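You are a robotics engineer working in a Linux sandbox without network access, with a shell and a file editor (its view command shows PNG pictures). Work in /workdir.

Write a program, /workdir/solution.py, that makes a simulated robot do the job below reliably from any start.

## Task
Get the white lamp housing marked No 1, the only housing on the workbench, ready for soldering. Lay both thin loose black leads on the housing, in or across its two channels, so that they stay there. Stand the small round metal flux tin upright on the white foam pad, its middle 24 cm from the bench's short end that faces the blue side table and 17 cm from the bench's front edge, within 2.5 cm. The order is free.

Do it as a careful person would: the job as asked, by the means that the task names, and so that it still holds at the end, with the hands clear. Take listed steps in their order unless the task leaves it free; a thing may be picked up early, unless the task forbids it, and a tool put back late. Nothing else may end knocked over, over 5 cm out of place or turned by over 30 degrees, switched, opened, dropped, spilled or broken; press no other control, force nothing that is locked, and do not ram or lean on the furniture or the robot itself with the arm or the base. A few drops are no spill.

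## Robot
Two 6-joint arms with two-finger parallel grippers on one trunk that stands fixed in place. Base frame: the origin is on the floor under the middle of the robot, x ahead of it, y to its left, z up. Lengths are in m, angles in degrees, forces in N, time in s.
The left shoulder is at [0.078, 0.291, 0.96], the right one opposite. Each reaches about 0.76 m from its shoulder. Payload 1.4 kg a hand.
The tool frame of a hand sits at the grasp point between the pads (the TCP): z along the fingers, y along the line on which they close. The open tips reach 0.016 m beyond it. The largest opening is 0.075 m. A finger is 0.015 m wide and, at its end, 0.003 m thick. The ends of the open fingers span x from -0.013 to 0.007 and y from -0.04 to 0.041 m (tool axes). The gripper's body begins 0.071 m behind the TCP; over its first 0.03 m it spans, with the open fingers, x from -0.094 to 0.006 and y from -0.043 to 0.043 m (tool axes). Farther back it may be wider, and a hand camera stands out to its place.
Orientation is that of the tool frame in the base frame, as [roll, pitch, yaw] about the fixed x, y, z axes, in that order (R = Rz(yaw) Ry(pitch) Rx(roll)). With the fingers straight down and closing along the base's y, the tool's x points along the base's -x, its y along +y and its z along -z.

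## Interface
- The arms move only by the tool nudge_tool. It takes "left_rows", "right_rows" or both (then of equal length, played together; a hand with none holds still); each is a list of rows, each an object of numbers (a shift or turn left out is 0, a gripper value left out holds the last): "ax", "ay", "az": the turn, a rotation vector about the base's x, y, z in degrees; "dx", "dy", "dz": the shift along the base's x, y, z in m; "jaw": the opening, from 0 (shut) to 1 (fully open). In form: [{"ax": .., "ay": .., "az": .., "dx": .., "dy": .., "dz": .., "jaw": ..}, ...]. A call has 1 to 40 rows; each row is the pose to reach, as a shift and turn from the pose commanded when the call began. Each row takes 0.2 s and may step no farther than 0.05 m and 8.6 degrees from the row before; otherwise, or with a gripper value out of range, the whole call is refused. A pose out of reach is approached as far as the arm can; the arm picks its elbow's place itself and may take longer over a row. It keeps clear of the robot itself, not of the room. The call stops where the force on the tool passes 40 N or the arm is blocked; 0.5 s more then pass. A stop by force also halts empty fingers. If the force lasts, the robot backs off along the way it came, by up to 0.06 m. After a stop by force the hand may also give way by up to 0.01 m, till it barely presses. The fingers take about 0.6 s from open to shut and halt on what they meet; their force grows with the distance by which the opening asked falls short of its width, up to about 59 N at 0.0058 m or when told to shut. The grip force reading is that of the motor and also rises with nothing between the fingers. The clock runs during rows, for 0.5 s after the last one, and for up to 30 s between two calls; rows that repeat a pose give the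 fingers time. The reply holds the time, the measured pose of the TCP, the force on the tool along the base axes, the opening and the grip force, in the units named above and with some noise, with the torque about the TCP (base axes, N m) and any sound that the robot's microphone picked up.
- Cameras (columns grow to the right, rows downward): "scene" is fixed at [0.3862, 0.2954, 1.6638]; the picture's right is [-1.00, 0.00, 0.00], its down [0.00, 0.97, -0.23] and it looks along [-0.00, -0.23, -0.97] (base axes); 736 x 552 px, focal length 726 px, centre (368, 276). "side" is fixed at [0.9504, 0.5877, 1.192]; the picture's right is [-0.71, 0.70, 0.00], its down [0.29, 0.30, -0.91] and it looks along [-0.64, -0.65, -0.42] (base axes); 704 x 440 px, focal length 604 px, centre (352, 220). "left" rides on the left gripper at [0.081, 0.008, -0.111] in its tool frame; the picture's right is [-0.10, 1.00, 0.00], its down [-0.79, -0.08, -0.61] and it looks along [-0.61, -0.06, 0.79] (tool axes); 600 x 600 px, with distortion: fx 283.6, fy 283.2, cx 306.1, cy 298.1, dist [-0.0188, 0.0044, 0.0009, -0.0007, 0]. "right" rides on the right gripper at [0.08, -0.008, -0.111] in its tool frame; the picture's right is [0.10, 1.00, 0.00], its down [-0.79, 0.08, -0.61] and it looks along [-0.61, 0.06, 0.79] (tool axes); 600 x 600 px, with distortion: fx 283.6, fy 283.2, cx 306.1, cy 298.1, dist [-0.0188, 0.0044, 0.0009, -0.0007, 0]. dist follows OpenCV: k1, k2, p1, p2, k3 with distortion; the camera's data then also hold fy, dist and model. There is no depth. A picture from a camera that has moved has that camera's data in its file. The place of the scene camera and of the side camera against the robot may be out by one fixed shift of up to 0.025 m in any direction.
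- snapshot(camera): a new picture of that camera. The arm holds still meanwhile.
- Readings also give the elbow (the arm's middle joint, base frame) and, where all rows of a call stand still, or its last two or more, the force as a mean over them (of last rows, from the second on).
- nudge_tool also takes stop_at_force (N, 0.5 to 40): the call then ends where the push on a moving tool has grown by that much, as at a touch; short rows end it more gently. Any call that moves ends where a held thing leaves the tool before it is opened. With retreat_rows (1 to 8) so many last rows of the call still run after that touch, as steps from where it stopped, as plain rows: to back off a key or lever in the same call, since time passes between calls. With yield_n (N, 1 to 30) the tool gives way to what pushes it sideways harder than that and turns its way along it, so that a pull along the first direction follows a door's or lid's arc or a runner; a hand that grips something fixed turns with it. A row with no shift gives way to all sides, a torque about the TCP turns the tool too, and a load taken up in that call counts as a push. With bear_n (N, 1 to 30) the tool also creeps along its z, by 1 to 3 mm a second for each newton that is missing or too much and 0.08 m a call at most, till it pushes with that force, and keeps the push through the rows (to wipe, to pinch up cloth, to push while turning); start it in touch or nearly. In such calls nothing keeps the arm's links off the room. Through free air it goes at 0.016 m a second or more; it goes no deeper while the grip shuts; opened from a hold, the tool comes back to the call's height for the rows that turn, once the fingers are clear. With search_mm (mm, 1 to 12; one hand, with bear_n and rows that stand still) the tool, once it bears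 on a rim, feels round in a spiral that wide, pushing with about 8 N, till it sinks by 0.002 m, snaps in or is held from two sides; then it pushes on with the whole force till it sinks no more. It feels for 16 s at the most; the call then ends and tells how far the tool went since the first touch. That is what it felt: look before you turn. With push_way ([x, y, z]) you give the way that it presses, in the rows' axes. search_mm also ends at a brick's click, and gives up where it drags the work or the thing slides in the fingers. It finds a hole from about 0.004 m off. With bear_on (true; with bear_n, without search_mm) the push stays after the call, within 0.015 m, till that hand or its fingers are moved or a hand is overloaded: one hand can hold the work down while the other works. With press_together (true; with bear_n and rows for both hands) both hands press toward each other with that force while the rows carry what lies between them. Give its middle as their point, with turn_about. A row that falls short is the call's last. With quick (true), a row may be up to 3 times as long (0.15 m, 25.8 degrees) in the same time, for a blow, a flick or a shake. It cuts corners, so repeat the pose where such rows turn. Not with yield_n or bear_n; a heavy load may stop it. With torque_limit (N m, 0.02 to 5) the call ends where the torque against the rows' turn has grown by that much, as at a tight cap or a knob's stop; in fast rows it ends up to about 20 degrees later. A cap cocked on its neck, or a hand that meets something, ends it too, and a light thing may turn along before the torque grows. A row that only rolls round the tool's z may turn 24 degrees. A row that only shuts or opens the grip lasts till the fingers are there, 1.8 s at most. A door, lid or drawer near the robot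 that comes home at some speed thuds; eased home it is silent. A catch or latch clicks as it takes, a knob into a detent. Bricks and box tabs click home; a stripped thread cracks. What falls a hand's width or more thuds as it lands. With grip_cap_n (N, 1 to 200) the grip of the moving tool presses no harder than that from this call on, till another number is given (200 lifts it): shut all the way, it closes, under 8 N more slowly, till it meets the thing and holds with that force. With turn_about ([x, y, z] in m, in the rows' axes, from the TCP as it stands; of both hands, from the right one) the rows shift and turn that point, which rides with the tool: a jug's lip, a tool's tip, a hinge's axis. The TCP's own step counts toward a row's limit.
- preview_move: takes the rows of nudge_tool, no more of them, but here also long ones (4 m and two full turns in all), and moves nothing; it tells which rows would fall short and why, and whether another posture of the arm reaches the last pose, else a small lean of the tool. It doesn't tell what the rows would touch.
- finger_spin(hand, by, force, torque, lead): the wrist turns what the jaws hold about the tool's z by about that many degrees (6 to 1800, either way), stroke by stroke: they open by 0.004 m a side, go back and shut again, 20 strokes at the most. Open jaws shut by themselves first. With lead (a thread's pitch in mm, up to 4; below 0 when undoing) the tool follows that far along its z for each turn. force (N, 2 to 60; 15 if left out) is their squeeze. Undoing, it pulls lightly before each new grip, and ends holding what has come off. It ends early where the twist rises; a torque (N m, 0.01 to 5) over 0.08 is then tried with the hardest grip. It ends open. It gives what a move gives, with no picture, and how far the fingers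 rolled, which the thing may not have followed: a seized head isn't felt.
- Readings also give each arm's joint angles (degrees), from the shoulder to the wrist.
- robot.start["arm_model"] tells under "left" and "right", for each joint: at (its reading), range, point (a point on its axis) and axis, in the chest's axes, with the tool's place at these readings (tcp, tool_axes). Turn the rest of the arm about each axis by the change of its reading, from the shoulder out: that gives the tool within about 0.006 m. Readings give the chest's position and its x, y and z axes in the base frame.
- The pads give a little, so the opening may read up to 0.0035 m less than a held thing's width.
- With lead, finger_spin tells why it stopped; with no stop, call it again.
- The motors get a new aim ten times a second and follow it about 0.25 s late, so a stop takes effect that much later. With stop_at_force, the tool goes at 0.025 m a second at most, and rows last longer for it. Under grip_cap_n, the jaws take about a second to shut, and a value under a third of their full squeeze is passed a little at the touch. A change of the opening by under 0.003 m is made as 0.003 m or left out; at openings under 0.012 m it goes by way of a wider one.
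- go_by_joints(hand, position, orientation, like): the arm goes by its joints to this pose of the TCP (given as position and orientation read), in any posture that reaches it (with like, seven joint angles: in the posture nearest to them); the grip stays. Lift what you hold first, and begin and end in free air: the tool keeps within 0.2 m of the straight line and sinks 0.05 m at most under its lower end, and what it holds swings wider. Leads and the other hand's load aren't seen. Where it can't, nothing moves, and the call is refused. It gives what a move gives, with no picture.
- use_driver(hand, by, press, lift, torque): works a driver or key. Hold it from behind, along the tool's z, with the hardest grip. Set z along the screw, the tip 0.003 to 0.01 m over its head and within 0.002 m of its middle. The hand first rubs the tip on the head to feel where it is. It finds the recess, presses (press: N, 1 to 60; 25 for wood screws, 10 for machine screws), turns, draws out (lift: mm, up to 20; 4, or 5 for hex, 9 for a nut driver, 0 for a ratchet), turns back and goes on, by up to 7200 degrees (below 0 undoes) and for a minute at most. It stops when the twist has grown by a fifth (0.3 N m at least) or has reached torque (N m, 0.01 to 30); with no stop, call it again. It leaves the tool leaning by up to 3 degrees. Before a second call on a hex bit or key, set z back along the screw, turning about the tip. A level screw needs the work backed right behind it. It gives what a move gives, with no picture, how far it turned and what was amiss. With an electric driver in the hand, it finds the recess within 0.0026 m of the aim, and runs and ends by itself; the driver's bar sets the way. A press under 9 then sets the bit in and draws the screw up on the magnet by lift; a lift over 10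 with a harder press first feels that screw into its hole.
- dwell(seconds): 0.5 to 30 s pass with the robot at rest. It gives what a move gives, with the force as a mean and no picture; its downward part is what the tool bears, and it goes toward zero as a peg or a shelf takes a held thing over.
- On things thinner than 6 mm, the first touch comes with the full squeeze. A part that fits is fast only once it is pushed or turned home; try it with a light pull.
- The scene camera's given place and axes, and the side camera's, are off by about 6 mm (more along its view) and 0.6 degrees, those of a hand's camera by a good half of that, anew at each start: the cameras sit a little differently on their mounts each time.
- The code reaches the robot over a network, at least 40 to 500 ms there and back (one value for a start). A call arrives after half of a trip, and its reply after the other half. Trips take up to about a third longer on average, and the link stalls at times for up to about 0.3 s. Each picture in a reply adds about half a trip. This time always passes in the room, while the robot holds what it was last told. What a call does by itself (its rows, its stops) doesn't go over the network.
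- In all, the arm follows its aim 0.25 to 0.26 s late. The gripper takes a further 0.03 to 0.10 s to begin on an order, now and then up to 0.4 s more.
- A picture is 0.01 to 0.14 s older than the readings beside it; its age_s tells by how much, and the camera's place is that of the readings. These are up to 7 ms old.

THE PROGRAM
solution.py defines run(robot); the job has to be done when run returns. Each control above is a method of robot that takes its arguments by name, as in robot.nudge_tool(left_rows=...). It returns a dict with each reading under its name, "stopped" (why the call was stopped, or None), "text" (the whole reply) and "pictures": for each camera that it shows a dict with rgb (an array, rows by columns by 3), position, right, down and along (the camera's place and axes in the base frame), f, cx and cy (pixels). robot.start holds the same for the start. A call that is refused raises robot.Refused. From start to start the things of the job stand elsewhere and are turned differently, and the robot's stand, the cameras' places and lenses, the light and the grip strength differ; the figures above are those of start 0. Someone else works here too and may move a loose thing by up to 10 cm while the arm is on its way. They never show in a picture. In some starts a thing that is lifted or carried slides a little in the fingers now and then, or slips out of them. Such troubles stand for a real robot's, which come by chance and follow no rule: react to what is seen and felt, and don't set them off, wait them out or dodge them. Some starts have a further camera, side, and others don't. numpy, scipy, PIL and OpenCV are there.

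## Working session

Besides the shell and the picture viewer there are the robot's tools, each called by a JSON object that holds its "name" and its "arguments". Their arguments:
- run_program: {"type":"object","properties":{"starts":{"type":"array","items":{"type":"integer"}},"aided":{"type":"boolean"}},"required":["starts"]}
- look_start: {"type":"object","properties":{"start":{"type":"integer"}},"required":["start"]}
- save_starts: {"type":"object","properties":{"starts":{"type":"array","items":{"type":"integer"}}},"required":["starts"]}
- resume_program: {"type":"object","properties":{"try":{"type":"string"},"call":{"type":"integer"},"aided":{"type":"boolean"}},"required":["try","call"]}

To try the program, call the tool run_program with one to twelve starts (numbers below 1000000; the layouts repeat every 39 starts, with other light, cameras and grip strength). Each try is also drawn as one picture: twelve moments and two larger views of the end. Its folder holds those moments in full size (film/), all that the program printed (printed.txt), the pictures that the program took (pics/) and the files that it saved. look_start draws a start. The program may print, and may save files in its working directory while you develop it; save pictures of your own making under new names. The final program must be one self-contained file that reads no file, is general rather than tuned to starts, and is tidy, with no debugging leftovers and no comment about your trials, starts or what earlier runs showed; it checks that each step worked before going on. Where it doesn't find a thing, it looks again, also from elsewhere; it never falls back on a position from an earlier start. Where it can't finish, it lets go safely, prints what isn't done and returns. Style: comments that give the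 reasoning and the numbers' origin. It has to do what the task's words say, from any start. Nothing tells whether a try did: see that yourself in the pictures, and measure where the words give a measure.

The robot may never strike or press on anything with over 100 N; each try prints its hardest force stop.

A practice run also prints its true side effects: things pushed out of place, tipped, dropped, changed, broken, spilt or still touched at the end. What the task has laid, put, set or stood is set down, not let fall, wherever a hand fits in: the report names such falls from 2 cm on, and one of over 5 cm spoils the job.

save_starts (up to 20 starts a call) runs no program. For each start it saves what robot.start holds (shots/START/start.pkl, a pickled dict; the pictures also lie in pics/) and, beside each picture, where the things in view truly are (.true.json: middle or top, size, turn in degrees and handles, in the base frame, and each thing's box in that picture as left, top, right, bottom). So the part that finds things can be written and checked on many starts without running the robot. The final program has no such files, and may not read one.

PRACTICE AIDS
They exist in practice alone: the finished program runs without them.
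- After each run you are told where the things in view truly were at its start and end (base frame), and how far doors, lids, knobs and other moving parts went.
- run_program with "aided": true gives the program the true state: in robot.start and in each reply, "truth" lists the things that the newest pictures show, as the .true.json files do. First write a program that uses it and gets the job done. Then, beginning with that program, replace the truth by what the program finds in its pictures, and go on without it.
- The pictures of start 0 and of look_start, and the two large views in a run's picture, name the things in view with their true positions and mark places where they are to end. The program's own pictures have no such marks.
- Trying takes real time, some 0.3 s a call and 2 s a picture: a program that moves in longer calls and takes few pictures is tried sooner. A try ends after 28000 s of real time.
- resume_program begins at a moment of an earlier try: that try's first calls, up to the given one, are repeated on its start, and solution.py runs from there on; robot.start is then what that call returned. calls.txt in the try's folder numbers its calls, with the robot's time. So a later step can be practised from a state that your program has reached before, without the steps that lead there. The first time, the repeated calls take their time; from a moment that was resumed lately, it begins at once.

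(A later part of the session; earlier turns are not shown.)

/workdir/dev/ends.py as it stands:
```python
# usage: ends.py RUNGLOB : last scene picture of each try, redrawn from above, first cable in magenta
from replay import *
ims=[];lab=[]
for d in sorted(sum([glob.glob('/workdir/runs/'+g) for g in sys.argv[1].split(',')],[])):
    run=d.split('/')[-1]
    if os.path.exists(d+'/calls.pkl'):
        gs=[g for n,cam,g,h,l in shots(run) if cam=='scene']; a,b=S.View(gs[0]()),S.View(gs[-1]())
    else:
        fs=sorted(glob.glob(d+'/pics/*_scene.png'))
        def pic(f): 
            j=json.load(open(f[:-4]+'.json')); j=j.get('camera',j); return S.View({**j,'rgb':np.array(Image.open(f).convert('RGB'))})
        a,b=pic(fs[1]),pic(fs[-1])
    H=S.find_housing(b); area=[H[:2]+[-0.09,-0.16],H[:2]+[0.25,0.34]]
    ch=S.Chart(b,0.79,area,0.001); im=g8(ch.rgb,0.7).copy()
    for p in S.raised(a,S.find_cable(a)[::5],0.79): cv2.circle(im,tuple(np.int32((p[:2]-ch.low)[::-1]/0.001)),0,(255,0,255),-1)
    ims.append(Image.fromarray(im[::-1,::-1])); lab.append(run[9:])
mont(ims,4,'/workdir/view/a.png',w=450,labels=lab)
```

{"name": "run_program", "arguments": {"starts": [238,239,240,241,242,243,244,245,246,247]}}

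```text
start 238: the program ran to its end; ended at 208 s after 126 calls; force stops 0; side effects: none; picture: runs/024_start238/film.png
truly, at the start (base frame, m): connector lead middle [0.549, 0.075, 0.767], turned -142.0 degrees; lamp housing middle [0.444, -0.05, 0.786], turned -88.0 degrees; connector lead middle [0.489, 0.204, 0.764], turned -92.0 degrees; flux tin middle [0.582, -0.109, 0.783], turned -70.0 degrees; white foam pad top [0.56, 0.21, 0.762], turned -90.0 degrees; led strip middle [0.443, -0.23, 0.761], turned -90.0 degrees; led strip middle [0.478, -0.222, 0.762], turned -91.0 degrees; led strip middle [0.487, -0.217, 0.766], turned -90.0 degrees; led strip middle [0.492, -0.196, 0.761], turned 87.0 degrees; led strip middle [0.452, -0.26, 0.763], turned 94.0 degrees; led strip middle [0.461, -0.261, 0.764], turned -88.0 degrees; led strip middle [0.478, -0.248, 0.766], turned -90.0 degrees; led strip middle [0.503, -0.222, 0.763], turned 89.0 degrees; soldering iron plug middle [0.459, 0.2, 0.665], turned -90.0 degrees; led strip middle [0.516, -0.219, 0.761], turned -90.0 degrees; led strip middle [0.518, -0.231, 0.765], turned 106.0 degrees
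truly, at the end (base frame, m): connector lead middle [0.434, -0.082, 0.814], turned -158.0 degrees; lamp housing middle [0.443, -0.05, 0.786], turned -88.0 degrees; connector lead middle [0.44, -0.036, 0.809], turned 3.0 degrees; flux tin middle [0.56, 0.163, 0.773], turned -76.0 degrees; white foam pad top [0.56, 0.21, 0.762], turned -90.0 degrees; board offcut middle [0.449, -0.451, 0.761], turned 173.0 degrees; board offcut middle [0.472, -0.469, 0.761], turned -96.0 degrees; board offcut middle [0.481, -0.487, 0.761], turned -124.0 degrees; board offcut middle [0.473, -0.373, 0.761], turned -176.0 degrees; wire stripper handle middle [0.497, -0.389, 0.765], turned to -0.0 degrees (shut 38.0, open 0.0); insulation scrap middle [0.459, -0.338, 0.761], turned -107.0 degrees; led strip panel middle [0.536, -0.586, 0.761], turned -95.0 degrees; insulation scrap middle [0.478, -0.346, 0.761], turned -70.0 degrees; insulation scrap middle [0.508, -0.354, 0.761], turned -39.0 degrees; tip thermometer middle [0.505, -0.745, 0.775], turned -90.0 degrees; led strip middle [0.452, -0.26, 0.763], turned 94.0 degrees
truly, parts that move: wire stripper handle turns from 38 (shut) to 0 (open) degrees: -0 at the start, -0 to -0 on the way, -0 at the end; housing carton front flap turns from 0 (shut) to 130 (open) degrees: -0 at the start, -0 to -0 on the way, -0 at the end
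Setback: forced drop lead 0.46
Setback: forced drop lead 0.32
Done: both leads lie on the housing and the tin stands at its place.

start 239: the program ran to its end; ended at 242 s after 147 calls; force stops 0; side effects: none; picture: runs/024_start239/film.png
truly, at the start (base frame, m): connector lead middle [0.468, 0.135, 0.767], turned -153.0 degrees; lamp housing middle [0.394, 0.0, 0.786], turned -88.0 degrees; connector lead middle [0.443, 0.336, 0.764], turned -173.0 degrees; flux tin middle [0.532, -0.059, 0.783], turned -70.0 degrees; white foam pad top [0.51, 0.26, 0.762], turned -90.0 degrees; led strip middle [0.393, -0.18, 0.761], turned -90.0 degrees; led strip middle [0.442, -0.146, 0.761], turned 87.0 degrees; led strip middle [0.428, -0.172, 0.762], turned -91.0 degrees; led strip middle [0.437, -0.167, 0.766], turned -90.0 degrees; led strip middle [0.402, -0.21, 0.763], turned 94.0 degrees; led strip middle [0.411, -0.211, 0.764], turned -88.0 degrees; led strip middle [0.428, -0.198, 0.766], turned -90.0 degrees; soldering iron plug middle [0.409, 0.25, 0.665], turned -90.0 degrees; led strip middle [0.453, -0.172, 0.763], turned 89.0 degrees; led strip middle [0.466, -0.169, 0.761], turned -90.0 degrees; soldering iron switch middle [0.409, 0.15, 0.669], turned to 11.0 degrees (shut -11.0, open 11.0)
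truly, at the end (base frame, m): connector lead middle [0.381, -0.029, 0.814], turned -161.0 degrees; lamp housing middle [0.394, -0.001, 0.786], turned -88.0 degrees; connector lead middle [0.39, 0.01, 0.811], turned -179.0 degrees; flux tin middle [0.506, 0.214, 0.773], turned -62.0 degrees; white foam pad top [0.51, 0.26, 0.762], turned -90.0 degrees; board offcut middle [0.399, -0.401, 0.761], turned 173.0 degrees; board offcut middle [0.431, -0.437, 0.761], turned -124.0 degrees; board offcut middle [0.422, -0.419, 0.761], turned -96.0 degrees; tip thermometer middle [0.455, -0.695, 0.775], turned -90.0 degrees; led strip panel middle [0.486, -0.536, 0.761], turned -95.0 degrees; insulation scrap middle [0.442, -0.388, 0.761], turned -122.0 degrees; insulation scrap middle [0.395, -0.33, 0.761], turned -178.0 degrees; insulation scrap middle [0.416, -0.317, 0.761], turned -170.0 degrees; board offcut middle [0.423, -0.323, 0.761], turned -176.0 degrees; wire stripper handle middle [0.447, -0.339, 0.765], turned to -0.0 degrees (shut 38.0, open 0.0); insulation scrap middle [0.432, -0.312, 0.761], turned -83.0 degrees
truly, parts that move: soldering iron switch turns from -11 (shut) to 11 (open) degrees: 11 at the start, 11 to 11 on the way, 11 at the end; wire stripper handle turns from 38 (shut) to 0 (open) degrees: -0 at the start, -0 to -0 on the way, -0 at the end; housing carton front flap turns from 0 (shut) to 130 (open) degrees: -0 at the start, -0 to -0 on the way, -0 at the end
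Setback: forced drop lead 0.37
Setback: the lead is held too near its end
Setback: forced drop lead 0.67
Done: both leads lie on the housing and the tin stands at its place.

start 240: the program ran to its end; ended at 275 s after 153 calls; force stops 0; side effects: none; picture: runs/024_start240/film.png
truly, at the start (base frame, m): connector lead middle [0.541, 0.093, 0.767], turned 36.0 degrees; lamp housing middle [0.444, -0.05, 0.786], turned -88.0 degrees; connector lead middle [0.498, 0.266, 0.764], turned 80.0 degrees; flux tin middle [0.582, -0.109, 0.783], turned -70.0 degrees; white foam pad top [0.56, 0.21, 0.762], turned -90.0 degrees; led strip middle [0.443, -0.23, 0.761], turned -90.0 degrees; led strip middle [0.492, -0.196, 0.761], turned 87.0 degrees; led strip middle [0.478, -0.222, 0.762], turned -91.0 degrees; led strip middle [0.487, -0.217, 0.766], turned -90.0 degrees; led strip middle [0.452, -0.26, 0.763], turned 94.0 degrees; led strip middle [0.461, -0.261, 0.764], turned -88.0 degrees; led strip middle [0.478, -0.248, 0.766], turned -90.0 degrees; led strip middle [0.503, -0.222, 0.763], turned 89.0 degrees; led strip middle [0.516, -0.219, 0.761], turned -90.0 degrees; led strip middle [0.518, -0.231, 0.765], turned 106.0 degrees; led strip middle [0.526, -0.216, 0.763], turned -92.0 degrees
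truly, at the end (base frame, m): connector lead middle [0.44, -0.032, 0.811], turned 19.0 degrees; lamp housing middle [0.443, -0.05, 0.786], turned -87.0 degrees; connector lead middle [0.427, -0.081, 0.81], turned 166.0 degrees; flux tin middle [0.568, 0.159, 0.773], turned -71.0 degrees; white foam pad top [0.56, 0.21, 0.762], turned -90.0 degrees; board offcut middle [0.449, -0.451, 0.761], turned 173.0 degrees; board offcut middle [0.472, -0.469, 0.761], turned -96.0 degrees; board offcut middle [0.481, -0.487, 0.761], turned -124.0 degrees; insulation scrap middle [0.492, -0.438, 0.761], turned -122.0 degrees; insulation scrap middle [0.466, -0.367, 0.761], turned -170.0 degrees; board offcut middle [0.473, -0.373, 0.761], turned -176.0 degrees; wire stripper handle middle [0.497, -0.389, 0.765], turned to -0.0 degrees (shut 38.0, open 0.0); insulation scrap middle [0.459, -0.338, 0.761], turned -107.0 degrees; insulation scrap middle [0.474, -0.353, 0.761], turned -92.0 degrees; led strip panel middle [0.536, -0.586, 0.761], turned -95.0 degrees; tip thermometer middle [0.505, -0.745, 0.775], turned -90.0 degrees
truly, parts that move: wire stripper handle turns from 38 (shut) to 0 (open) degrees: -0 at the start, -0 to -0 on the way, -0 at the end; housing carton front flap turns from 0 (shut) to 130 (open) degrees: -0 at the start, -0 to -0 on the way, -0 at the end
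Setback: forced drop lead 0.57
Setback: the lead is held too near its end
Setback: forced drop lead 0.68
Done: both leads lie on the housing and the tin stands at its place.

start 241: the program ran to its end; ended at 177 s after 100 calls; force stops 0; side effects: connector lead was let fall 4 cm into its place; picture: runs/024_start241/film.png
truly, at the start (base frame, m): connector lead middle [0.512, 0.132, 0.767], turned 40.0 degrees; lamp housing middle [0.394, 0.0, 0.786], turned -88.0 degrees; connector lead middle [0.581, 0.244, 0.766], turned -155.0 degrees; flux tin middle [0.532, -0.059, 0.783], turned -70.0 degrees; white foam pad top [0.51, 0.26, 0.762], turned -90.0 degrees; led strip middle [0.393, -0.18, 0.761], turned -90.0 degrees; led strip middle [0.437, -0.167, 0.766], turned -90.0 degrees; led strip middle [0.428, -0.172, 0.762], turned -91.0 degrees; led strip middle [0.442, -0.146, 0.761], turned 87.0 degrees; led strip middle [0.402, -0.21, 0.763], turned 94.0 degrees; led strip middle [0.428, -0.198, 0.766], turned -90.0 degrees; led strip middle [0.411, -0.211, 0.764], turned -88.0 degrees; led strip middle [0.453, -0.172, 0.763], turned 89.0 degrees; led strip middle [0.466, -0.169, 0.761], turned -90.0 degrees; led strip middle [0.468, -0.181, 0.765], turned 106.0 degrees; led strip middle [0.476, -0.166, 0.763], turned -92.0 degrees
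truly, at the end (base frame, m): connector lead middle [0.392, -0.029, 0.81], turned 20.0 degrees; lamp housing middle [0.395, -0.001, 0.786], turned -88.0 degrees; connector lead middle [0.439, 0.063, 0.794], turned -175.0 degrees; flux tin middle [0.514, 0.211, 0.773], turned -76.0 degrees; white foam pad top [0.51, 0.26, 0.762], turned -90.0 degrees; board offcut middle [0.399, -0.401, 0.761], turned 173.0 degrees; board offcut middle [0.431, -0.437, 0.761], turned -124.0 degrees; board offcut middle [0.422, -0.419, 0.761], turned -96.0 degrees; led strip panel middle [0.486, -0.536, 0.761], turned -95.0 degrees; tip thermometer middle [0.455, -0.695, 0.775], turned -90.0 degrees; insulation scrap middle [0.442, -0.388, 0.761], turned -122.0 degrees; insulation scrap middle [0.395, -0.33, 0.761], turned -178.0 degrees; insulation scrap middle [0.416, -0.317, 0.761], turned -170.0 degrees; board offcut middle [0.423, -0.323, 0.761], turned -176.0 degrees; wire stripper handle middle [0.447, -0.339, 0.765], turned to -0.0 degrees (shut 38.0, open 0.0); insulation scrap middle [0.432, -0.312, 0.761], turned -83.0 degrees
truly, parts that move: wire stripper handle turns from 38 (shut) to 0 (open) degrees: -0 at the start, -0 to -0 on the way, -0 at the end; soldering iron switch turns from -11 (shut) to 11 (open) degrees: 11 at the start, 11 to 11 on the way, 11 at the end; housing carton front flap turns from 0 (shut) to 130 (open) degrees: -0 at the start, -0 to -0 on the way, -0 at the end
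Setback: forced drop lead 0.63
Setback: forced drop lead 0.78
Done: both leads lie on the housing and the tin stands at its place.

start 242: the program ran to its end; ended at 316 s after 182 calls; force stops 0; side effects: none; picture: runs/024_start242/film.png
truly, at the start (base frame, m): connector lead middle [0.557, 0.067, 0.767], turned 16.0 degrees; lamp housing middle [0.494, -0.05, 0.786], turned -88.0 degrees; connector lead middle [0.549, 0.152, 0.764], turned -173.0 degrees; flux tin middle [0.632, -0.109, 0.783], turned -70.0 degrees; white foam pad top [0.61, 0.21, 0.762], turned -90.0 degrees; led strip middle [0.493, -0.23, 0.761], turned -90.0 degrees; led strip middle [0.528, -0.222, 0.762], turned -91.0 degrees; led strip middle [0.502, -0.26, 0.763], turned 94.0 degrees; led strip middle [0.542, -0.196, 0.761], turned 87.0 degrees; led strip middle [0.537, -0.217, 0.766], turned -90.0 degrees; led strip middle [0.511, -0.261, 0.764], turned -88.0 degrees; led strip middle [0.528, -0.248, 0.766], turned -90.0 degrees; led strip middle [0.553, -0.221, 0.763], turned 89.0 degrees; led strip middle [0.566, -0.219, 0.761], turned -90.0 degrees; led strip middle [0.568, -0.231, 0.765], turned 106.0 degrees; led strip middle [0.576, -0.216, 0.763], turned -92.0 degrees
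truly, at the end (base frame, m): connector lead middle [0.497, -0.075, 0.813], turned 11.0 degrees; lamp housing middle [0.487, -0.053, 0.786], turned -81.0 degrees; connector lead middle [0.477, -0.024, 0.81], turned -168.0 degrees; flux tin middle [0.619, 0.16, 0.773], turned -84.0 degrees; white foam pad top [0.61, 0.21, 0.762], turned -90.0 degrees; board offcut middle [0.499, -0.451, 0.761], turned 173.0 degrees; board offcut middle [0.522, -0.469, 0.761], turned -96.0 degrees; board offcut middle [0.531, -0.487, 0.761], turned -124.0 degrees; board offcut middle [0.523, -0.373, 0.761], turned -176.0 degrees; insulation scrap middle [0.509, -0.338, 0.761], turned -107.0 degrees; wire stripper handle middle [0.547, -0.389, 0.765], turned to -0.0 degrees (shut 38.0, open 0.0); insulation scrap middle [0.528, -0.346, 0.761], turned -70.0 degrees; led strip panel middle [0.586, -0.586, 0.761], turned -95.0 degrees
truly, parts that move: wire stripper handle turns from 38 (shut) to 0 (open) degrees: -0 at the start, -0 to -0 on the way, -0 at the end; housing carton front flap turns from 0 (shut) to 130 (open) degrees: -0 at the start, -0 to -0 on the way, -0 at the end
Setback: forced drop lead 0.50
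Setback: the fingers didn't close on a lead
Setback: the lead is held too near its end
Setback: forced drop lead 0.40
Done: both leads lie on the housing and the tin stands at its place.

start 243: the program ran to its end; ended at 187 s after 101 calls; force stops 0; side effects: none; picture: runs/024_start243/film.png
truly, at the start (base frame, m): connector lead middle [0.596, 0.143, 0.766], turned -146.0 degrees; lamp housing middle [0.494, 0.0, 0.786], turned -88.0 degrees; connector lead middle [0.585, 0.189, 0.764], turned 9.0 degrees; flux tin middle [0.632, -0.059, 0.783], turned -70.0 degrees; white foam pad top [0.61, 0.26, 0.762], turned -90.0 degrees; led strip middle [0.493, -0.18, 0.761], turned -90.0 degrees; led strip middle [0.502, -0.21, 0.763], turned 94.0 degrees; led strip middle [0.528, -0.172, 0.762], turned -91.0 degrees; led strip middle [0.511, -0.211, 0.764], turned -88.0 degrees; led strip middle [0.537, -0.167, 0.766], turned -90.0 degrees; led strip middle [0.542, -0.146, 0.761], turned 87.0 degrees; led strip middle [0.528, -0.198, 0.766], turned -90.0 degrees; led strip middle [0.553, -0.172, 0.763], turned 89.0 degrees; led strip middle [0.566, -0.169, 0.761], turned -90.0 degrees; led strip middle [0.568, -0.181, 0.765], turned 106.0 degrees; led strip middle [0.576, -0.166, 0.763], turned -92.0 degrees
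truly, at the end (base frame, m): connector lead middle [0.478, -0.022, 0.817], turned 45.0 degrees; lamp housing middle [0.494, 0.0, 0.786], turned -88.0 degrees; connector lead middle [0.499, 0.012, 0.81], turned 0.0 degrees; flux tin middle [0.617, 0.206, 0.773], turned -75.0 degrees; white foam pad top [0.61, 0.26, 0.762], turned -90.0 degrees; board offcut middle [0.499, -0.401, 0.761], turned 173.0 degrees; board offcut middle [0.522, -0.419, 0.761], turned -96.0 degrees; board offcut middle [0.531, -0.437, 0.761], turned -124.0 degrees; insulation scrap middle [0.542, -0.388, 0.761], turned -122.0 degrees; led strip panel middle [0.586, -0.536, 0.761], turned -95.0 degrees; tip thermometer middle [0.555, -0.695, 0.775], turned -90.0 degrees; board offcut middle [0.523, -0.323, 0.761], turned -176.0 degrees; wire stripper handle middle [0.547, -0.339, 0.765], turned to -0.0 degrees (shut 38.0, open 0.0)
truly, parts that move: wire stripper handle turns from 38 (shut) to 0 (open) degrees: -0 at the start, -0 to -0 on the way, -0 at the end
Setback: forced drop lead 0.71
Done: both leads lie on the housing and the tin stands at its place.

start 244: the program ran to its end; ended at 417 s after 182 calls; force stops 0; side effects: none; picture: runs/024_start244/film.png
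truly, at the start (base frame, m): connector lead middle [0.525, 0.118, 0.767], turned 91.0 degrees; lamp housing middle [0.494, -0.1, 0.786], turned -88.0 degrees; connector lead middle [0.604, 0.199, 0.764], turned -80.0 degrees; flux tin middle [0.632, -0.159, 0.783], turned -70.0 degrees; white foam pad top [0.61, 0.16, 0.762], turned -90.0 degrees; led strip middle [0.493, -0.28, 0.761], turned -90.0 degrees; led strip middle [0.528, -0.272, 0.762], turned -91.0 degrees; led strip middle [0.542, -0.246, 0.761], turned 87.0 degrees; led strip middle [0.537, -0.267, 0.766], turned -90.0 degrees; led strip middle [0.502, -0.31, 0.763], turned 94.0 degrees; led strip middle [0.511, -0.311, 0.764], turned -88.0 degrees; led strip middle [0.528, -0.298, 0.766], turned -90.0 degrees; led strip middle [0.552, -0.272, 0.763], turned 89.0 degrees; led strip middle [0.566, -0.269, 0.761], turned -90.0 degrees; led strip middle [0.568, -0.281, 0.765], turned 106.0 degrees; led strip middle [0.576, -0.266, 0.763], turned -92.0 degrees
truly, at the end (base frame, m): connector lead middle [0.516, -0.07, 0.814], turned 26.0 degrees; lamp housing middle [0.494, -0.1, 0.786], turned -88.0 degrees; connector lead middle [0.502, -0.096, 0.811], turned -8.0 degrees; flux tin middle [0.618, 0.119, 0.773], turned -98.0 degrees; white foam pad top [0.61, 0.16, 0.762], turned -90.0 degrees; board offcut middle [0.499, -0.501, 0.761], turned 173.0 degrees; board offcut middle [0.522, -0.519, 0.761], turned -96.0 degrees; board offcut middle [0.531, -0.537, 0.761], turned -124.0 degrees; board offcut middle [0.523, -0.423, 0.761], turned -176.0 degrees; wire stripper handle middle [0.547, -0.439, 0.765], turned to -0.0 degrees (shut 38.0, open 0.0); insulation scrap middle [0.528, -0.396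, 0.761], turned -70.0 degrees; led strip middle [0.502, -0.31, 0.763], turned 94.0 degrees
truly, parts that move: wire stripper handle turns from 38 (shut) to 0 (open) degrees: -0 at the start, -0 to -0 on the way, -0 at the end; soldering iron switch turns from -11 (shut) to 11 (open) degrees: 11 at the start, 11 to 11 on the way, 11 at the end; housing carton front flap turns from 0 (shut) to 130 (open) degrees: -0 at the start, -0 to -0 on the way, -0 at the end
Setback: forced drop lead 0.51
Setback: the fingers didn't close on a lead
Setback: the fingers didn't close on a lead
Setback: the fingers didn't close on a lead
Setback: forced drop lead 0.71
Done: both leads lie on the housing and the tin stands at its place.

start 245: the program ran to its end; ended at 384 s after 211 calls; force stops 0; side effects: none; picture: runs/024_start245/film.png
truly, at the start (base frame, m): connector lead middle [0.524, 0.074, 0.767], turned -150.0 degrees; lamp housing middle [0.444, -0.05, 0.786], turned -88.0 degrees; connector lead middle [0.506, 0.225, 0.764], turned 74.0 degrees; flux tin middle [0.582, -0.109, 0.783], turned -70.0 degrees; white foam pad top [0.56, 0.21, 0.762], turned -90.0 degrees; soldering iron plug middle [0.459, 0.2, 0.665], turned -90.0 degrees; led strip middle [0.443, -0.23, 0.761], turned -90.0 degrees; led strip middle [0.452, -0.26, 0.763], turned 94.0 degrees; led strip middle [0.478, -0.222, 0.762], turned -91.0 degrees; led strip middle [0.487, -0.217, 0.766], turned -90.0 degrees; led strip middle [0.492, -0.196, 0.761], turned 87.0 degrees; led strip middle [0.461, -0.261, 0.764], turned -88.0 degrees; led strip middle [0.478, -0.248, 0.766], turned -90.0 degrees; led strip middle [0.503, -0.222, 0.763], turned 89.0 degrees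; led strip middle [0.516, -0.219, 0.761], turned -90.0 degrees; led strip middle [0.518, -0.231, 0.765], turned 106.0 degrees
truly, at the end (base frame, m): connector lead middle [0.481, -0.069, 0.815], turned 28.0 degrees; lamp housing middle [0.45, -0.053, 0.786], turned -79.0 degrees; connector lead middle [0.451, -0.027, 0.811], turned -159.0 degrees; flux tin middle [0.566, 0.166, 0.773], turned -76.0 degrees; white foam pad top [0.56, 0.21, 0.762], turned -90.0 degrees; board offcut middle [0.449, -0.451, 0.761], turned 173.0 degrees; board offcut middle [0.472, -0.469, 0.761], turned -96.0 degrees; board offcut middle [0.481, -0.487, 0.761], turned -124.0 degrees; board offcut middle [0.473, -0.373, 0.761], turned -176.0 degrees; wire stripper handle middle [0.497, -0.389, 0.765], turned to -0.0 degrees (shut 38.0, open 0.0); led strip panel middle [0.536, -0.586, 0.761], turned -95.0 degrees; insulation scrap middle [0.459, -0.338, 0.761], turned -107.0 degrees; insulation scrap middle [0.478, -0.346, 0.761], turned -70.0 degrees; tip thermometer middle [0.505, -0.745, 0.775], turned -90.0 degrees; insulation scrap middle [0.505, -0.358, 0.761], turned -58.0 degrees; insulation scrap middle [0.508, -0.354, 0.761], turned -39.0 degrees
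truly, parts that move: wire stripper handle turns from 38 (shut) to 0 (open) degrees: -0 at the start, -0 to -0 on the way, -0 at the end; housing carton front flap turns from 0 (shut) to 130 (open) degrees: -0 at the start, -0 to -0 on the way, -0 at the end
Setback: forced drop lead 0.60
Setback: the fingers didn't close on a lead
Setback: the fingers didn't close on a lead
Setback: the fingers didn't close on a lead
Setback: the fingers didn't close on a lead
Setback: the lead is held too near its end
Setback: forced drop lead 0.79
Done: both leads lie on the housing and the tin stands at its place.

start 246: the program ran to its end; ended at 285 s after 148 calls; force stops 0; side effects: none; picture: runs/024_start246/film.png
truly, at the start (base frame, m): connector lead middle [0.497, 0.137, 0.766], turned -145.0 degrees; lamp housing middle [0.394, 0.0, 0.786], turned -88.0 degrees; connector lead middle [0.483, 0.237, 0.764], turned -74.0 degrees; flux tin middle [0.532, -0.059, 0.783], turned -70.0 degrees; white foam pad top [0.51, 0.26, 0.762], turned -90.0 degrees; led strip middle [0.393, -0.18, 0.761], turned -90.0 degrees; led strip middle [0.437, -0.167, 0.766], turned -90.0 degrees; led strip middle [0.428, -0.172, 0.762], turned -91.0 degrees; led strip middle [0.442, -0.146, 0.761], turned 87.0 degrees; led strip middle [0.402, -0.21, 0.763], turned 94.0 degrees; led strip middle [0.428, -0.198, 0.766], turned -90.0 degrees; led strip middle [0.411, -0.211, 0.764], turned -88.0 degrees; led strip middle [0.453, -0.171, 0.763], turned 89.0 degrees; led strip middle [0.466, -0.169, 0.761], turned -90.0 degrees; led strip middle [0.468, -0.181, 0.765], turned 106.0 degrees; led strip middle [0.476, -0.166, 0.763], turned -92.0 degrees
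truly, at the end (base frame, m): connector lead middle [0.386, 0.021, 0.812], turned 33.0 degrees; lamp housing middle [0.394, -0.005, 0.786], turned -78.0 degrees; connector lead middle [0.38, -0.024, 0.807], turned 18.0 degrees; flux tin middle [0.52, 0.209, 0.773], turned -69.0 degrees; white foam pad top [0.51, 0.26, 0.762], turned -90.0 degrees; board offcut middle [0.399, -0.401, 0.761], turned 173.0 degrees; board offcut middle [0.431, -0.437, 0.761], turned -124.0 degrees; board offcut middle [0.422, -0.419, 0.761], turned -96.0 degrees; led strip panel middle [0.486, -0.536, 0.761], turned -95.0 degrees; tip thermometer middle [0.455, -0.695, 0.775], turned -90.0 degrees; insulation scrap middle [0.416, -0.317, 0.761], turned -170.0 degrees; board offcut middle [0.423, -0.323, 0.761], turned -176.0 degrees; wire stripper handle middle [0.447, -0.339, 0.765], turned to -0.0 degrees (shut 38.0, open 0.0); insulation scrap middle [0.424, -0.303, 0.761], turned -92.0 degrees; insulation scrap middle [0.409, -0.288, 0.761], turned -107.0 degrees; insulation scrap middle [0.428, -0.296, 0.761], turned -70.0 degrees
truly, parts that move: wire stripper handle turns from 38 (shut) to 0 (open) degrees: -0 at the start, -0 to -0 on the way, -0 at the end; housing carton front flap turns from 0 (shut) to 130 (open) degrees: -0 at the start, -0 to -0 on the way, -0 at the end
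Setback: forced drop lead 0.69
Setback: the lead is held too near its end
Setback: forced drop lead 0.31
Done: both leads lie on the housing and the tin stands at its place.

start 247: the program ran to its end; ended at 249 s after 149 calls; force stops 0; side effects: none; picture: runs/024_start247/film.png
truly, at the start (base frame, m): connector lead middle [0.54, 0.079, 0.767], turned -152.0 degrees; lamp housing middle [0.444, -0.05, 0.786], turned -88.0 degrees; connector lead middle [0.573, 0.18, 0.764], turned -137.0 degrees; flux tin middle [0.582, -0.109, 0.783], turned -70.0 degrees; white foam pad top [0.56, 0.21, 0.762], turned -90.0 degrees; led strip middle [0.443, -0.23, 0.761], turned -90.0 degrees; led strip middle [0.478, -0.222, 0.762], turned -91.0 degrees; led strip middle [0.487, -0.217, 0.766], turned -90.0 degrees; led strip middle [0.492, -0.196, 0.761], turned 87.0 degrees; led strip middle [0.452, -0.26, 0.763], turned 94.0 degrees; led strip middle [0.461, -0.261, 0.764], turned -88.0 degrees; led strip middle [0.478, -0.248, 0.766], turned -90.0 degrees; led strip middle [0.503, -0.222, 0.763], turned 89.0 degrees; led strip middle [0.516, -0.219, 0.761], turned -90.0 degrees; led strip middle [0.518, -0.231, 0.765], turned 106.0 degrees; led strip middle [0.526, -0.216, 0.763], turned -92.0 degrees
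truly, at the end (base frame, m): connector lead middle [0.435, -0.077, 0.814], turned -165.0 degrees; lamp housing middle [0.443, -0.05, 0.786], turned -88.0 degrees; connector lead middle [0.439, -0.02, 0.81], turned -170.0 degrees; flux tin middle [0.554, 0.158, 0.773], turned -68.0 degrees; white foam pad top [0.56, 0.21, 0.762], turned -90.0 degrees; board offcut middle [0.449, -0.451, 0.761], turned 173.0 degrees; board offcut middle [0.472, -0.469, 0.761], turned -96.0 degrees; board offcut middle [0.481, -0.487, 0.761], turned -124.0 degrees; board offcut middle [0.473, -0.373, 0.761], turned -176.0 degrees; wire stripper handle middle [0.497, -0.389, 0.765], turned to -0.0 degrees (shut 38.0, open 0.0); led strip panel middle [0.536, -0.586, 0.761], turned -95.0 degrees; insulation scrap middle [0.459, -0.338, 0.761], turned -107.0 degrees; insulation scrap middle [0.474, -0.353, 0.761], turned -92.0 degrees; insulation scrap middle [0.478, -0.346, 0.761], turned -70.0 degrees; tip thermometer middle [0.505, -0.745, 0.775], turned -90.0 degrees; insulation scrap middle [0.508, -0.354, 0.761], turned -39.0 degrees
truly, parts that move: wire stripper handle turns from 38 (shut) to 0 (open) degrees: -0 at the start, -0 to -0 on the way, -0 at the end; housing carton front flap turns from 0 (shut) to 130 (open) degrees: -0 at the start, -0 to -0 on the way, -0 at the end
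Setback: forced drop lead 0.49
Setback: the lead is held too near its end
Setback: forced drop lead 0.49
Done: both leads lie on the housing and the tin stands at its place.
```

```bash
cd /workdir/dev; python3 ends.py '024_*'; for d in ../runs/024_*; do echo ${d##*/} $(grep -h "lead plan\|SETBACK\|held end\|way out" $d/log.txt | awk '/lead plan/{printf "| %.1f %s%s ", $3,$(NF-2),$(NF-1)} /SETBACK/{printf "<%s %s %s> ", $3,$4,$5} /held end/{printf "e%.0f/%.0f ",1000*$3,1000*$6} /way out/{printf "W "}'); done
```

```text
024_start238 | 0.7 (11,24) W e64/70 <drop lead 0.46> | 0.3 (-94,17) e72/70 | 3.0 (-79,31) W e30/34 <drop lead 0.32> | 1.5 (-2,24) W e0/82
024_start239 | 0.0 (-1,17) e63/70 <drop lead 0.37> | 2.5 (-8,10) e0/94 <lead is held> | 0.0 (-2,17) e61/70 | 0.0 (7,17) e68/70 <drop lead 0.67> | 0.0 (15,17) e0/70
024_start240 | 0.4 (8,24) e72/70 <drop lead 0.57> | 1.9 (2,24) e0/94 <lead is held> | 0.4 (-5,24) e68/70 | 0.7 (-106,24) e60/58 <drop lead 0.68> | 0.7 (-12,24) e0/58
024_start241 | 0.0 (9,17) W e58/70 <drop lead 0.63> | 4.0 (-44,38) e0/34 | 0.8 (7,24) W e68/58 <drop lead 0.78>
024_start242 | 0.8 (-11,24) e48/58 <drop lead 0.50> | 0.8 (2,24) e66/58 | 17.3 (-17,24) <fingers didn't close> | 14.2 (-21,31) W e0/118 <lead is held> | 1.1 (-11,31) e50/58 <drop lead 0.40> | 1.7 (3,31) e72/70
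024_start243 | 0.4 (14,24) e71/70 <drop lead 0.71> | 0.1 (7,17) e72/70
024_start244 | 2.2 (61,31) e74/82 <drop lead 0.51> | 5.9 (-92,38) <fingers didn't close> | 5.9 (15,24) <fingers didn't close> | 1.8 (-66,38) e70/70 | 6.8 (-7,31) <fingers didn't close> | 3.7 (26,24) e0/82 <drop lead 0.71>
024_start245 | 0.3 (0,17) e73/70 <drop lead 0.60> | 0.3 (-108,17) e70/70 | 9.4 (11,24) <fingers didn't close> | 8.3 (-47,45) <fingers didn't close> | 13.5 (-20,24) <fingers didn't close> | 15.4 (-47,38) <fingers didn't close> | 15.7 (-50,45) W e0/22 <lead is held> | 0.6 (-37,24) W e50/70 <drop lead 0.79> | 1.8 (42,24) e0/70
024_start246 | 1.0 (18,17) e42/46 <drop lead 0.69> | 0.0 (-76,17) e76/70 | 15.4 (-92,45) W e0/22 <lead is held> | 0.0 (-77,17) e60/70 <drop lead 0.31> | 0.0 (-73,17) e66/70
024_start247 | 0.4 (-1,17) W e72/70 <drop lead 0.49> | 0.4 (42,24) e72/70 | 5.0 (-10,24) e0/118 <lead is held> | 0.3 (7,24) e63/70 <drop lead 0.49> | 2.9 (17,24) e72/82
```

View /workdir/view/a.png

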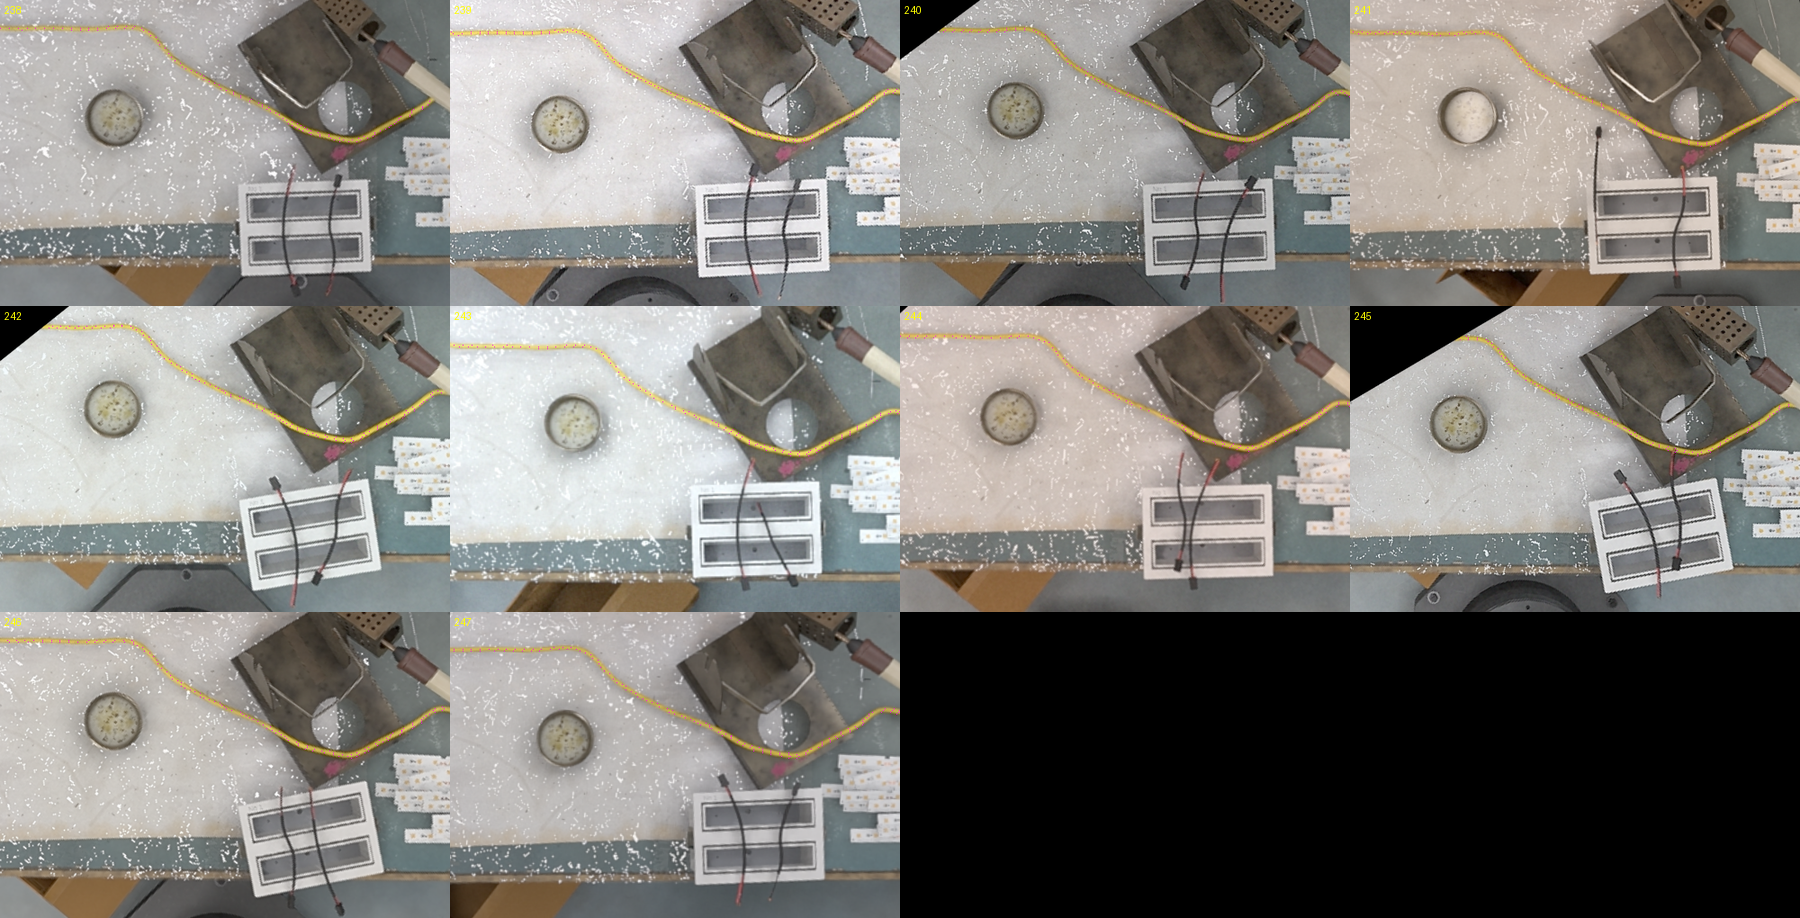

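```bash
cd /workdir/dev; python3 resurvey.py 024_start241 3 >/dev/null; cp ../view/a.png ../view/b.png; python3 replan.py 024_start242:2,3 024_start244:1,2,4,5 024_start245:2,3,4,5,6 024_start246:2; for s in 244 245 242; do echo == $s; awk '/lead plan/{p=($3>5)} p&&/lead plan|track|gripped|^      #/{print} /gripped/{p=0}' ../runs/024_start$s/log.txt | cut -c1-110 | awk '/^      #/{last2=last; last=$0; next} /gripped/{print last2; print last} {print}'; done
```

```text
024_start242 2 1+1 [0] left cost 17.3 (-17, 24) end 94 op 26 way [(30, 300, 2.5)] 2s
024_start242 3 1+1 [0] left cost 13.8 (-21, 31) end 118 op 30 way [(60, 345, 1.2)] 2s
024_start244 1 0+2 [0, 0] left cost 5.9 (-93, 38) end 46 op 39 way [(70, 0, 1.7)] 2s
024_start244 2 0+2 [0, 0] left cost 5.8 (15, 24) end 118 op 30 way [(50, 330, 1.4)] 3s
024_start244 4 1+1 [0] left cost 6.2 (8, 31) end 118 op 30 way [(50, 330, 1.7)] 2s
024_start244 5 1+1 [0] right cost 3.8 (28, 24) end 82 op 26 way [] 4s
024_start245 2 1+1 [49] left cost 9.5 (11, 24) end 82 op 39 way [] 2s
024_start245 3 1+1 [0] left cost 8.3 (-47, 45) end 22 op 26 way [(60, 330, 1.8)] 2s
024_start245 4 1+1 [0] left cost 13.5 (-20, 24) end 82 op 26 way [(40, 300, 2.7)] 1s
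024_start245 5 1+1 [0] left cost 14.0 (-50, 45) end 22 op 30 way [(60, 330, 1.8)] 2s
024_start245 6 1+1 [0] left cost 14.2 (-50, 45) end 22 op 30 way [(60, 330, 1.8)] 1s
024_start246 2 1+1 [10] left cost 15.3 (-92, 45) end 22 op 26 way [(50, 345, 1.0)] 3s
== 244
lead plan 5.897 left [0.542 0.0169 0.762] (-92, 38) 0.0395
  track -0.005 0.004 6 seen 1 cover 0.9716
  track 0.005 -0.0004 8 seen 0.9836 cover 0.9504
      #39 t87 l [0.5382 0.0201 0.7638] aim [-0.001 0. -0.018] F [-5. 2. 5.] op 0.0395 
      #40 t89 l [0.541 0.0176 0.7645] aim [-0.004 0.003 -0.019] F [1. 0. 2.] op 0 
  gripped 0
lead plan 5.853 left [0.5522 0.0387 0.762] (15, 24) 0.0305
  track -0.005 -0.006667 8 seen 0.9183 cover 0.9829
  track -0.001667 0.002 8 seen 0.9703 cover 0.9307
      #53 t120 l [0.5468 0.0359 0.7637] aim [-0.002 0. -0.014] F [-4. 3. 4.] op 0.0308 
      #54 t121 l [0.5501 0.0321 0.7627] aim [-0.005 0.004 -0.013] F [-9. 5. 4.] op 0 
  gripped 0
lead plan 6.785 left [0.5598 0.0275 0.762] (-7, 31) 0.035
  track -0.005 -0.005333 8 seen 1 cover 0.9603
  track 0 0.002 8 seen 0.9779 cover 0.9328
      #93 t199 l [0.5578 0.0243 0.7639] aim [-0.004 0.003 -0.02] F [-1. -0. 5.] op 0.0346 
      #94 t201 l [0.5628 0.021 0.763] aim [-0.009 0.006 -0.019] F [-7. 4. 5.] op 0 
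  gripped 0
== 245
lead plan 9.416 left [0.4871 0.0126 0.8063] (11, 24) 0.0395
  track 0.005 -0.005333 10 seen 1 cover 0.8372
  track 0.005 0.0012 10 seen 1 cover 0.8289
      #64 t119 l [0.4865 0.0206 0.8098] aim [-0.012 0.005 -0.023] F [3. -3. 6.] op 0.0393 
      #65 t120 l [0.49 0.0158 0.8102] aim [-0.015 0.01 -0.023] F [-2. 1. 4.] op 0 
  gripped 0
lead plan 8.286 left [0.4541 0.0536 0.762] (-47, 45) 0.026
  track 0.005 -0.002667 4 seen 1 cover 0.9732
  track 0.008333 -0.006 0 seen 0.8646 cover 0.9606
      #80 t148 l [0.4467 0.0686 0.7573] aim [-0.005 0.002 -0.016] F [-6. 2. 10.] op 0.026 
      #81 t149 l [0.4411 0.0629 0.7579] aim [0.001 0.008 -0.017] F [-7. 3. 12.] op 0 
  gripped 0
lead plan 13.53 left [0.5102 0.0208 0.762] (-20, 24) 0.026
  track 0.005 -0.001333 6 seen 0.9871 cover 0.9948
  track -0.001667 -0.0016 6 seen 1 cover 0.9842
      #98 t178 l [0.5315 0.0172 0.7684] aim [-0.016 0.007 -0.028] F [0. 0. 7.] op 0.0259 
      #99 t179 l [0.5288 0.0172 0.7644] aim [-0.013 0.007 -0.024] F [-2. 1. 6.] op 0 
  gripped 0
lead plan 15.37 left [0.5434 0.0068 0.762] (-47, 38) 0.0305
  track 0.01 -0.002667 6 seen 0.8944 cover 1
  track 0.005 -0.0052 8 seen 0.993 cover 0.9519
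      #112 t205 l [0.5379 0.0191 0.7668] aim [-0.01 0.005 -0.02] F [-2. 0. 4.] op 0.031 
      #113 t206 l [0.5369 0.0193 0.7654] aim [-0.009 0.004 -0.018] F [-1. 1. 3.] op 0 
  gripped 0
lead plan 15.71 left [0.4563 0.0473 0.762] (-50, 45) 0.0305
  track 0.005 -0.001333 6 seen 1 cover 0.9808
  track 0.003333 -0.0052 10 seen 1 cover 0.9122
      #127 t234 l [0.4522 0.0571 0.7595] aim [-0.006 0.002 -0.015] F [-5. 3. 9.] op 0.031 
      #128 t235 l [0.4509 0.055 0.7587] aim [-0.005 0.004 -0.014] F [-2. 3. 5.] op 0.004 
  gripped 0.004
== 242
lead plan 17.34 left [0.5498 0.018 0.762] (-17, 24) 0.026
  track 0 -0.004 -2 seen 0.9668 cover 1
  track 0 0 -4 seen 1 cover 0.9667
      #62 t109 l [0.5555 0.0215 0.7683] aim [-0.006 0.003 -0.019] F [2. -1. 6.] op 0.0255 
      #63 t110 l [0.5562 0.0199 0.7674] aim [-0.007 0.004 -0.018] F [1. 0. 5.] op 0 
  gripped 0
lead plan 14.15 left [0.5731 0.0139 0.762] (-21, 31) 0.0305
  track 0 -0.004 -4 seen 0.8695 cover 1
  track 0 0 -4 seen 0.9418 cover 0.9812
      #76 t136 l [0.573 0.0199 0.7645] aim [-0.004 0.003 -0.018] F [1. -1. 5.] op 0.031 
      #77 t137 l [0.5763 0.0252 0.7641] aim [-0.008 -0.003 -0.018] F [-3. 2. 3.] op 0.0023 
  gripped 0.0023
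```

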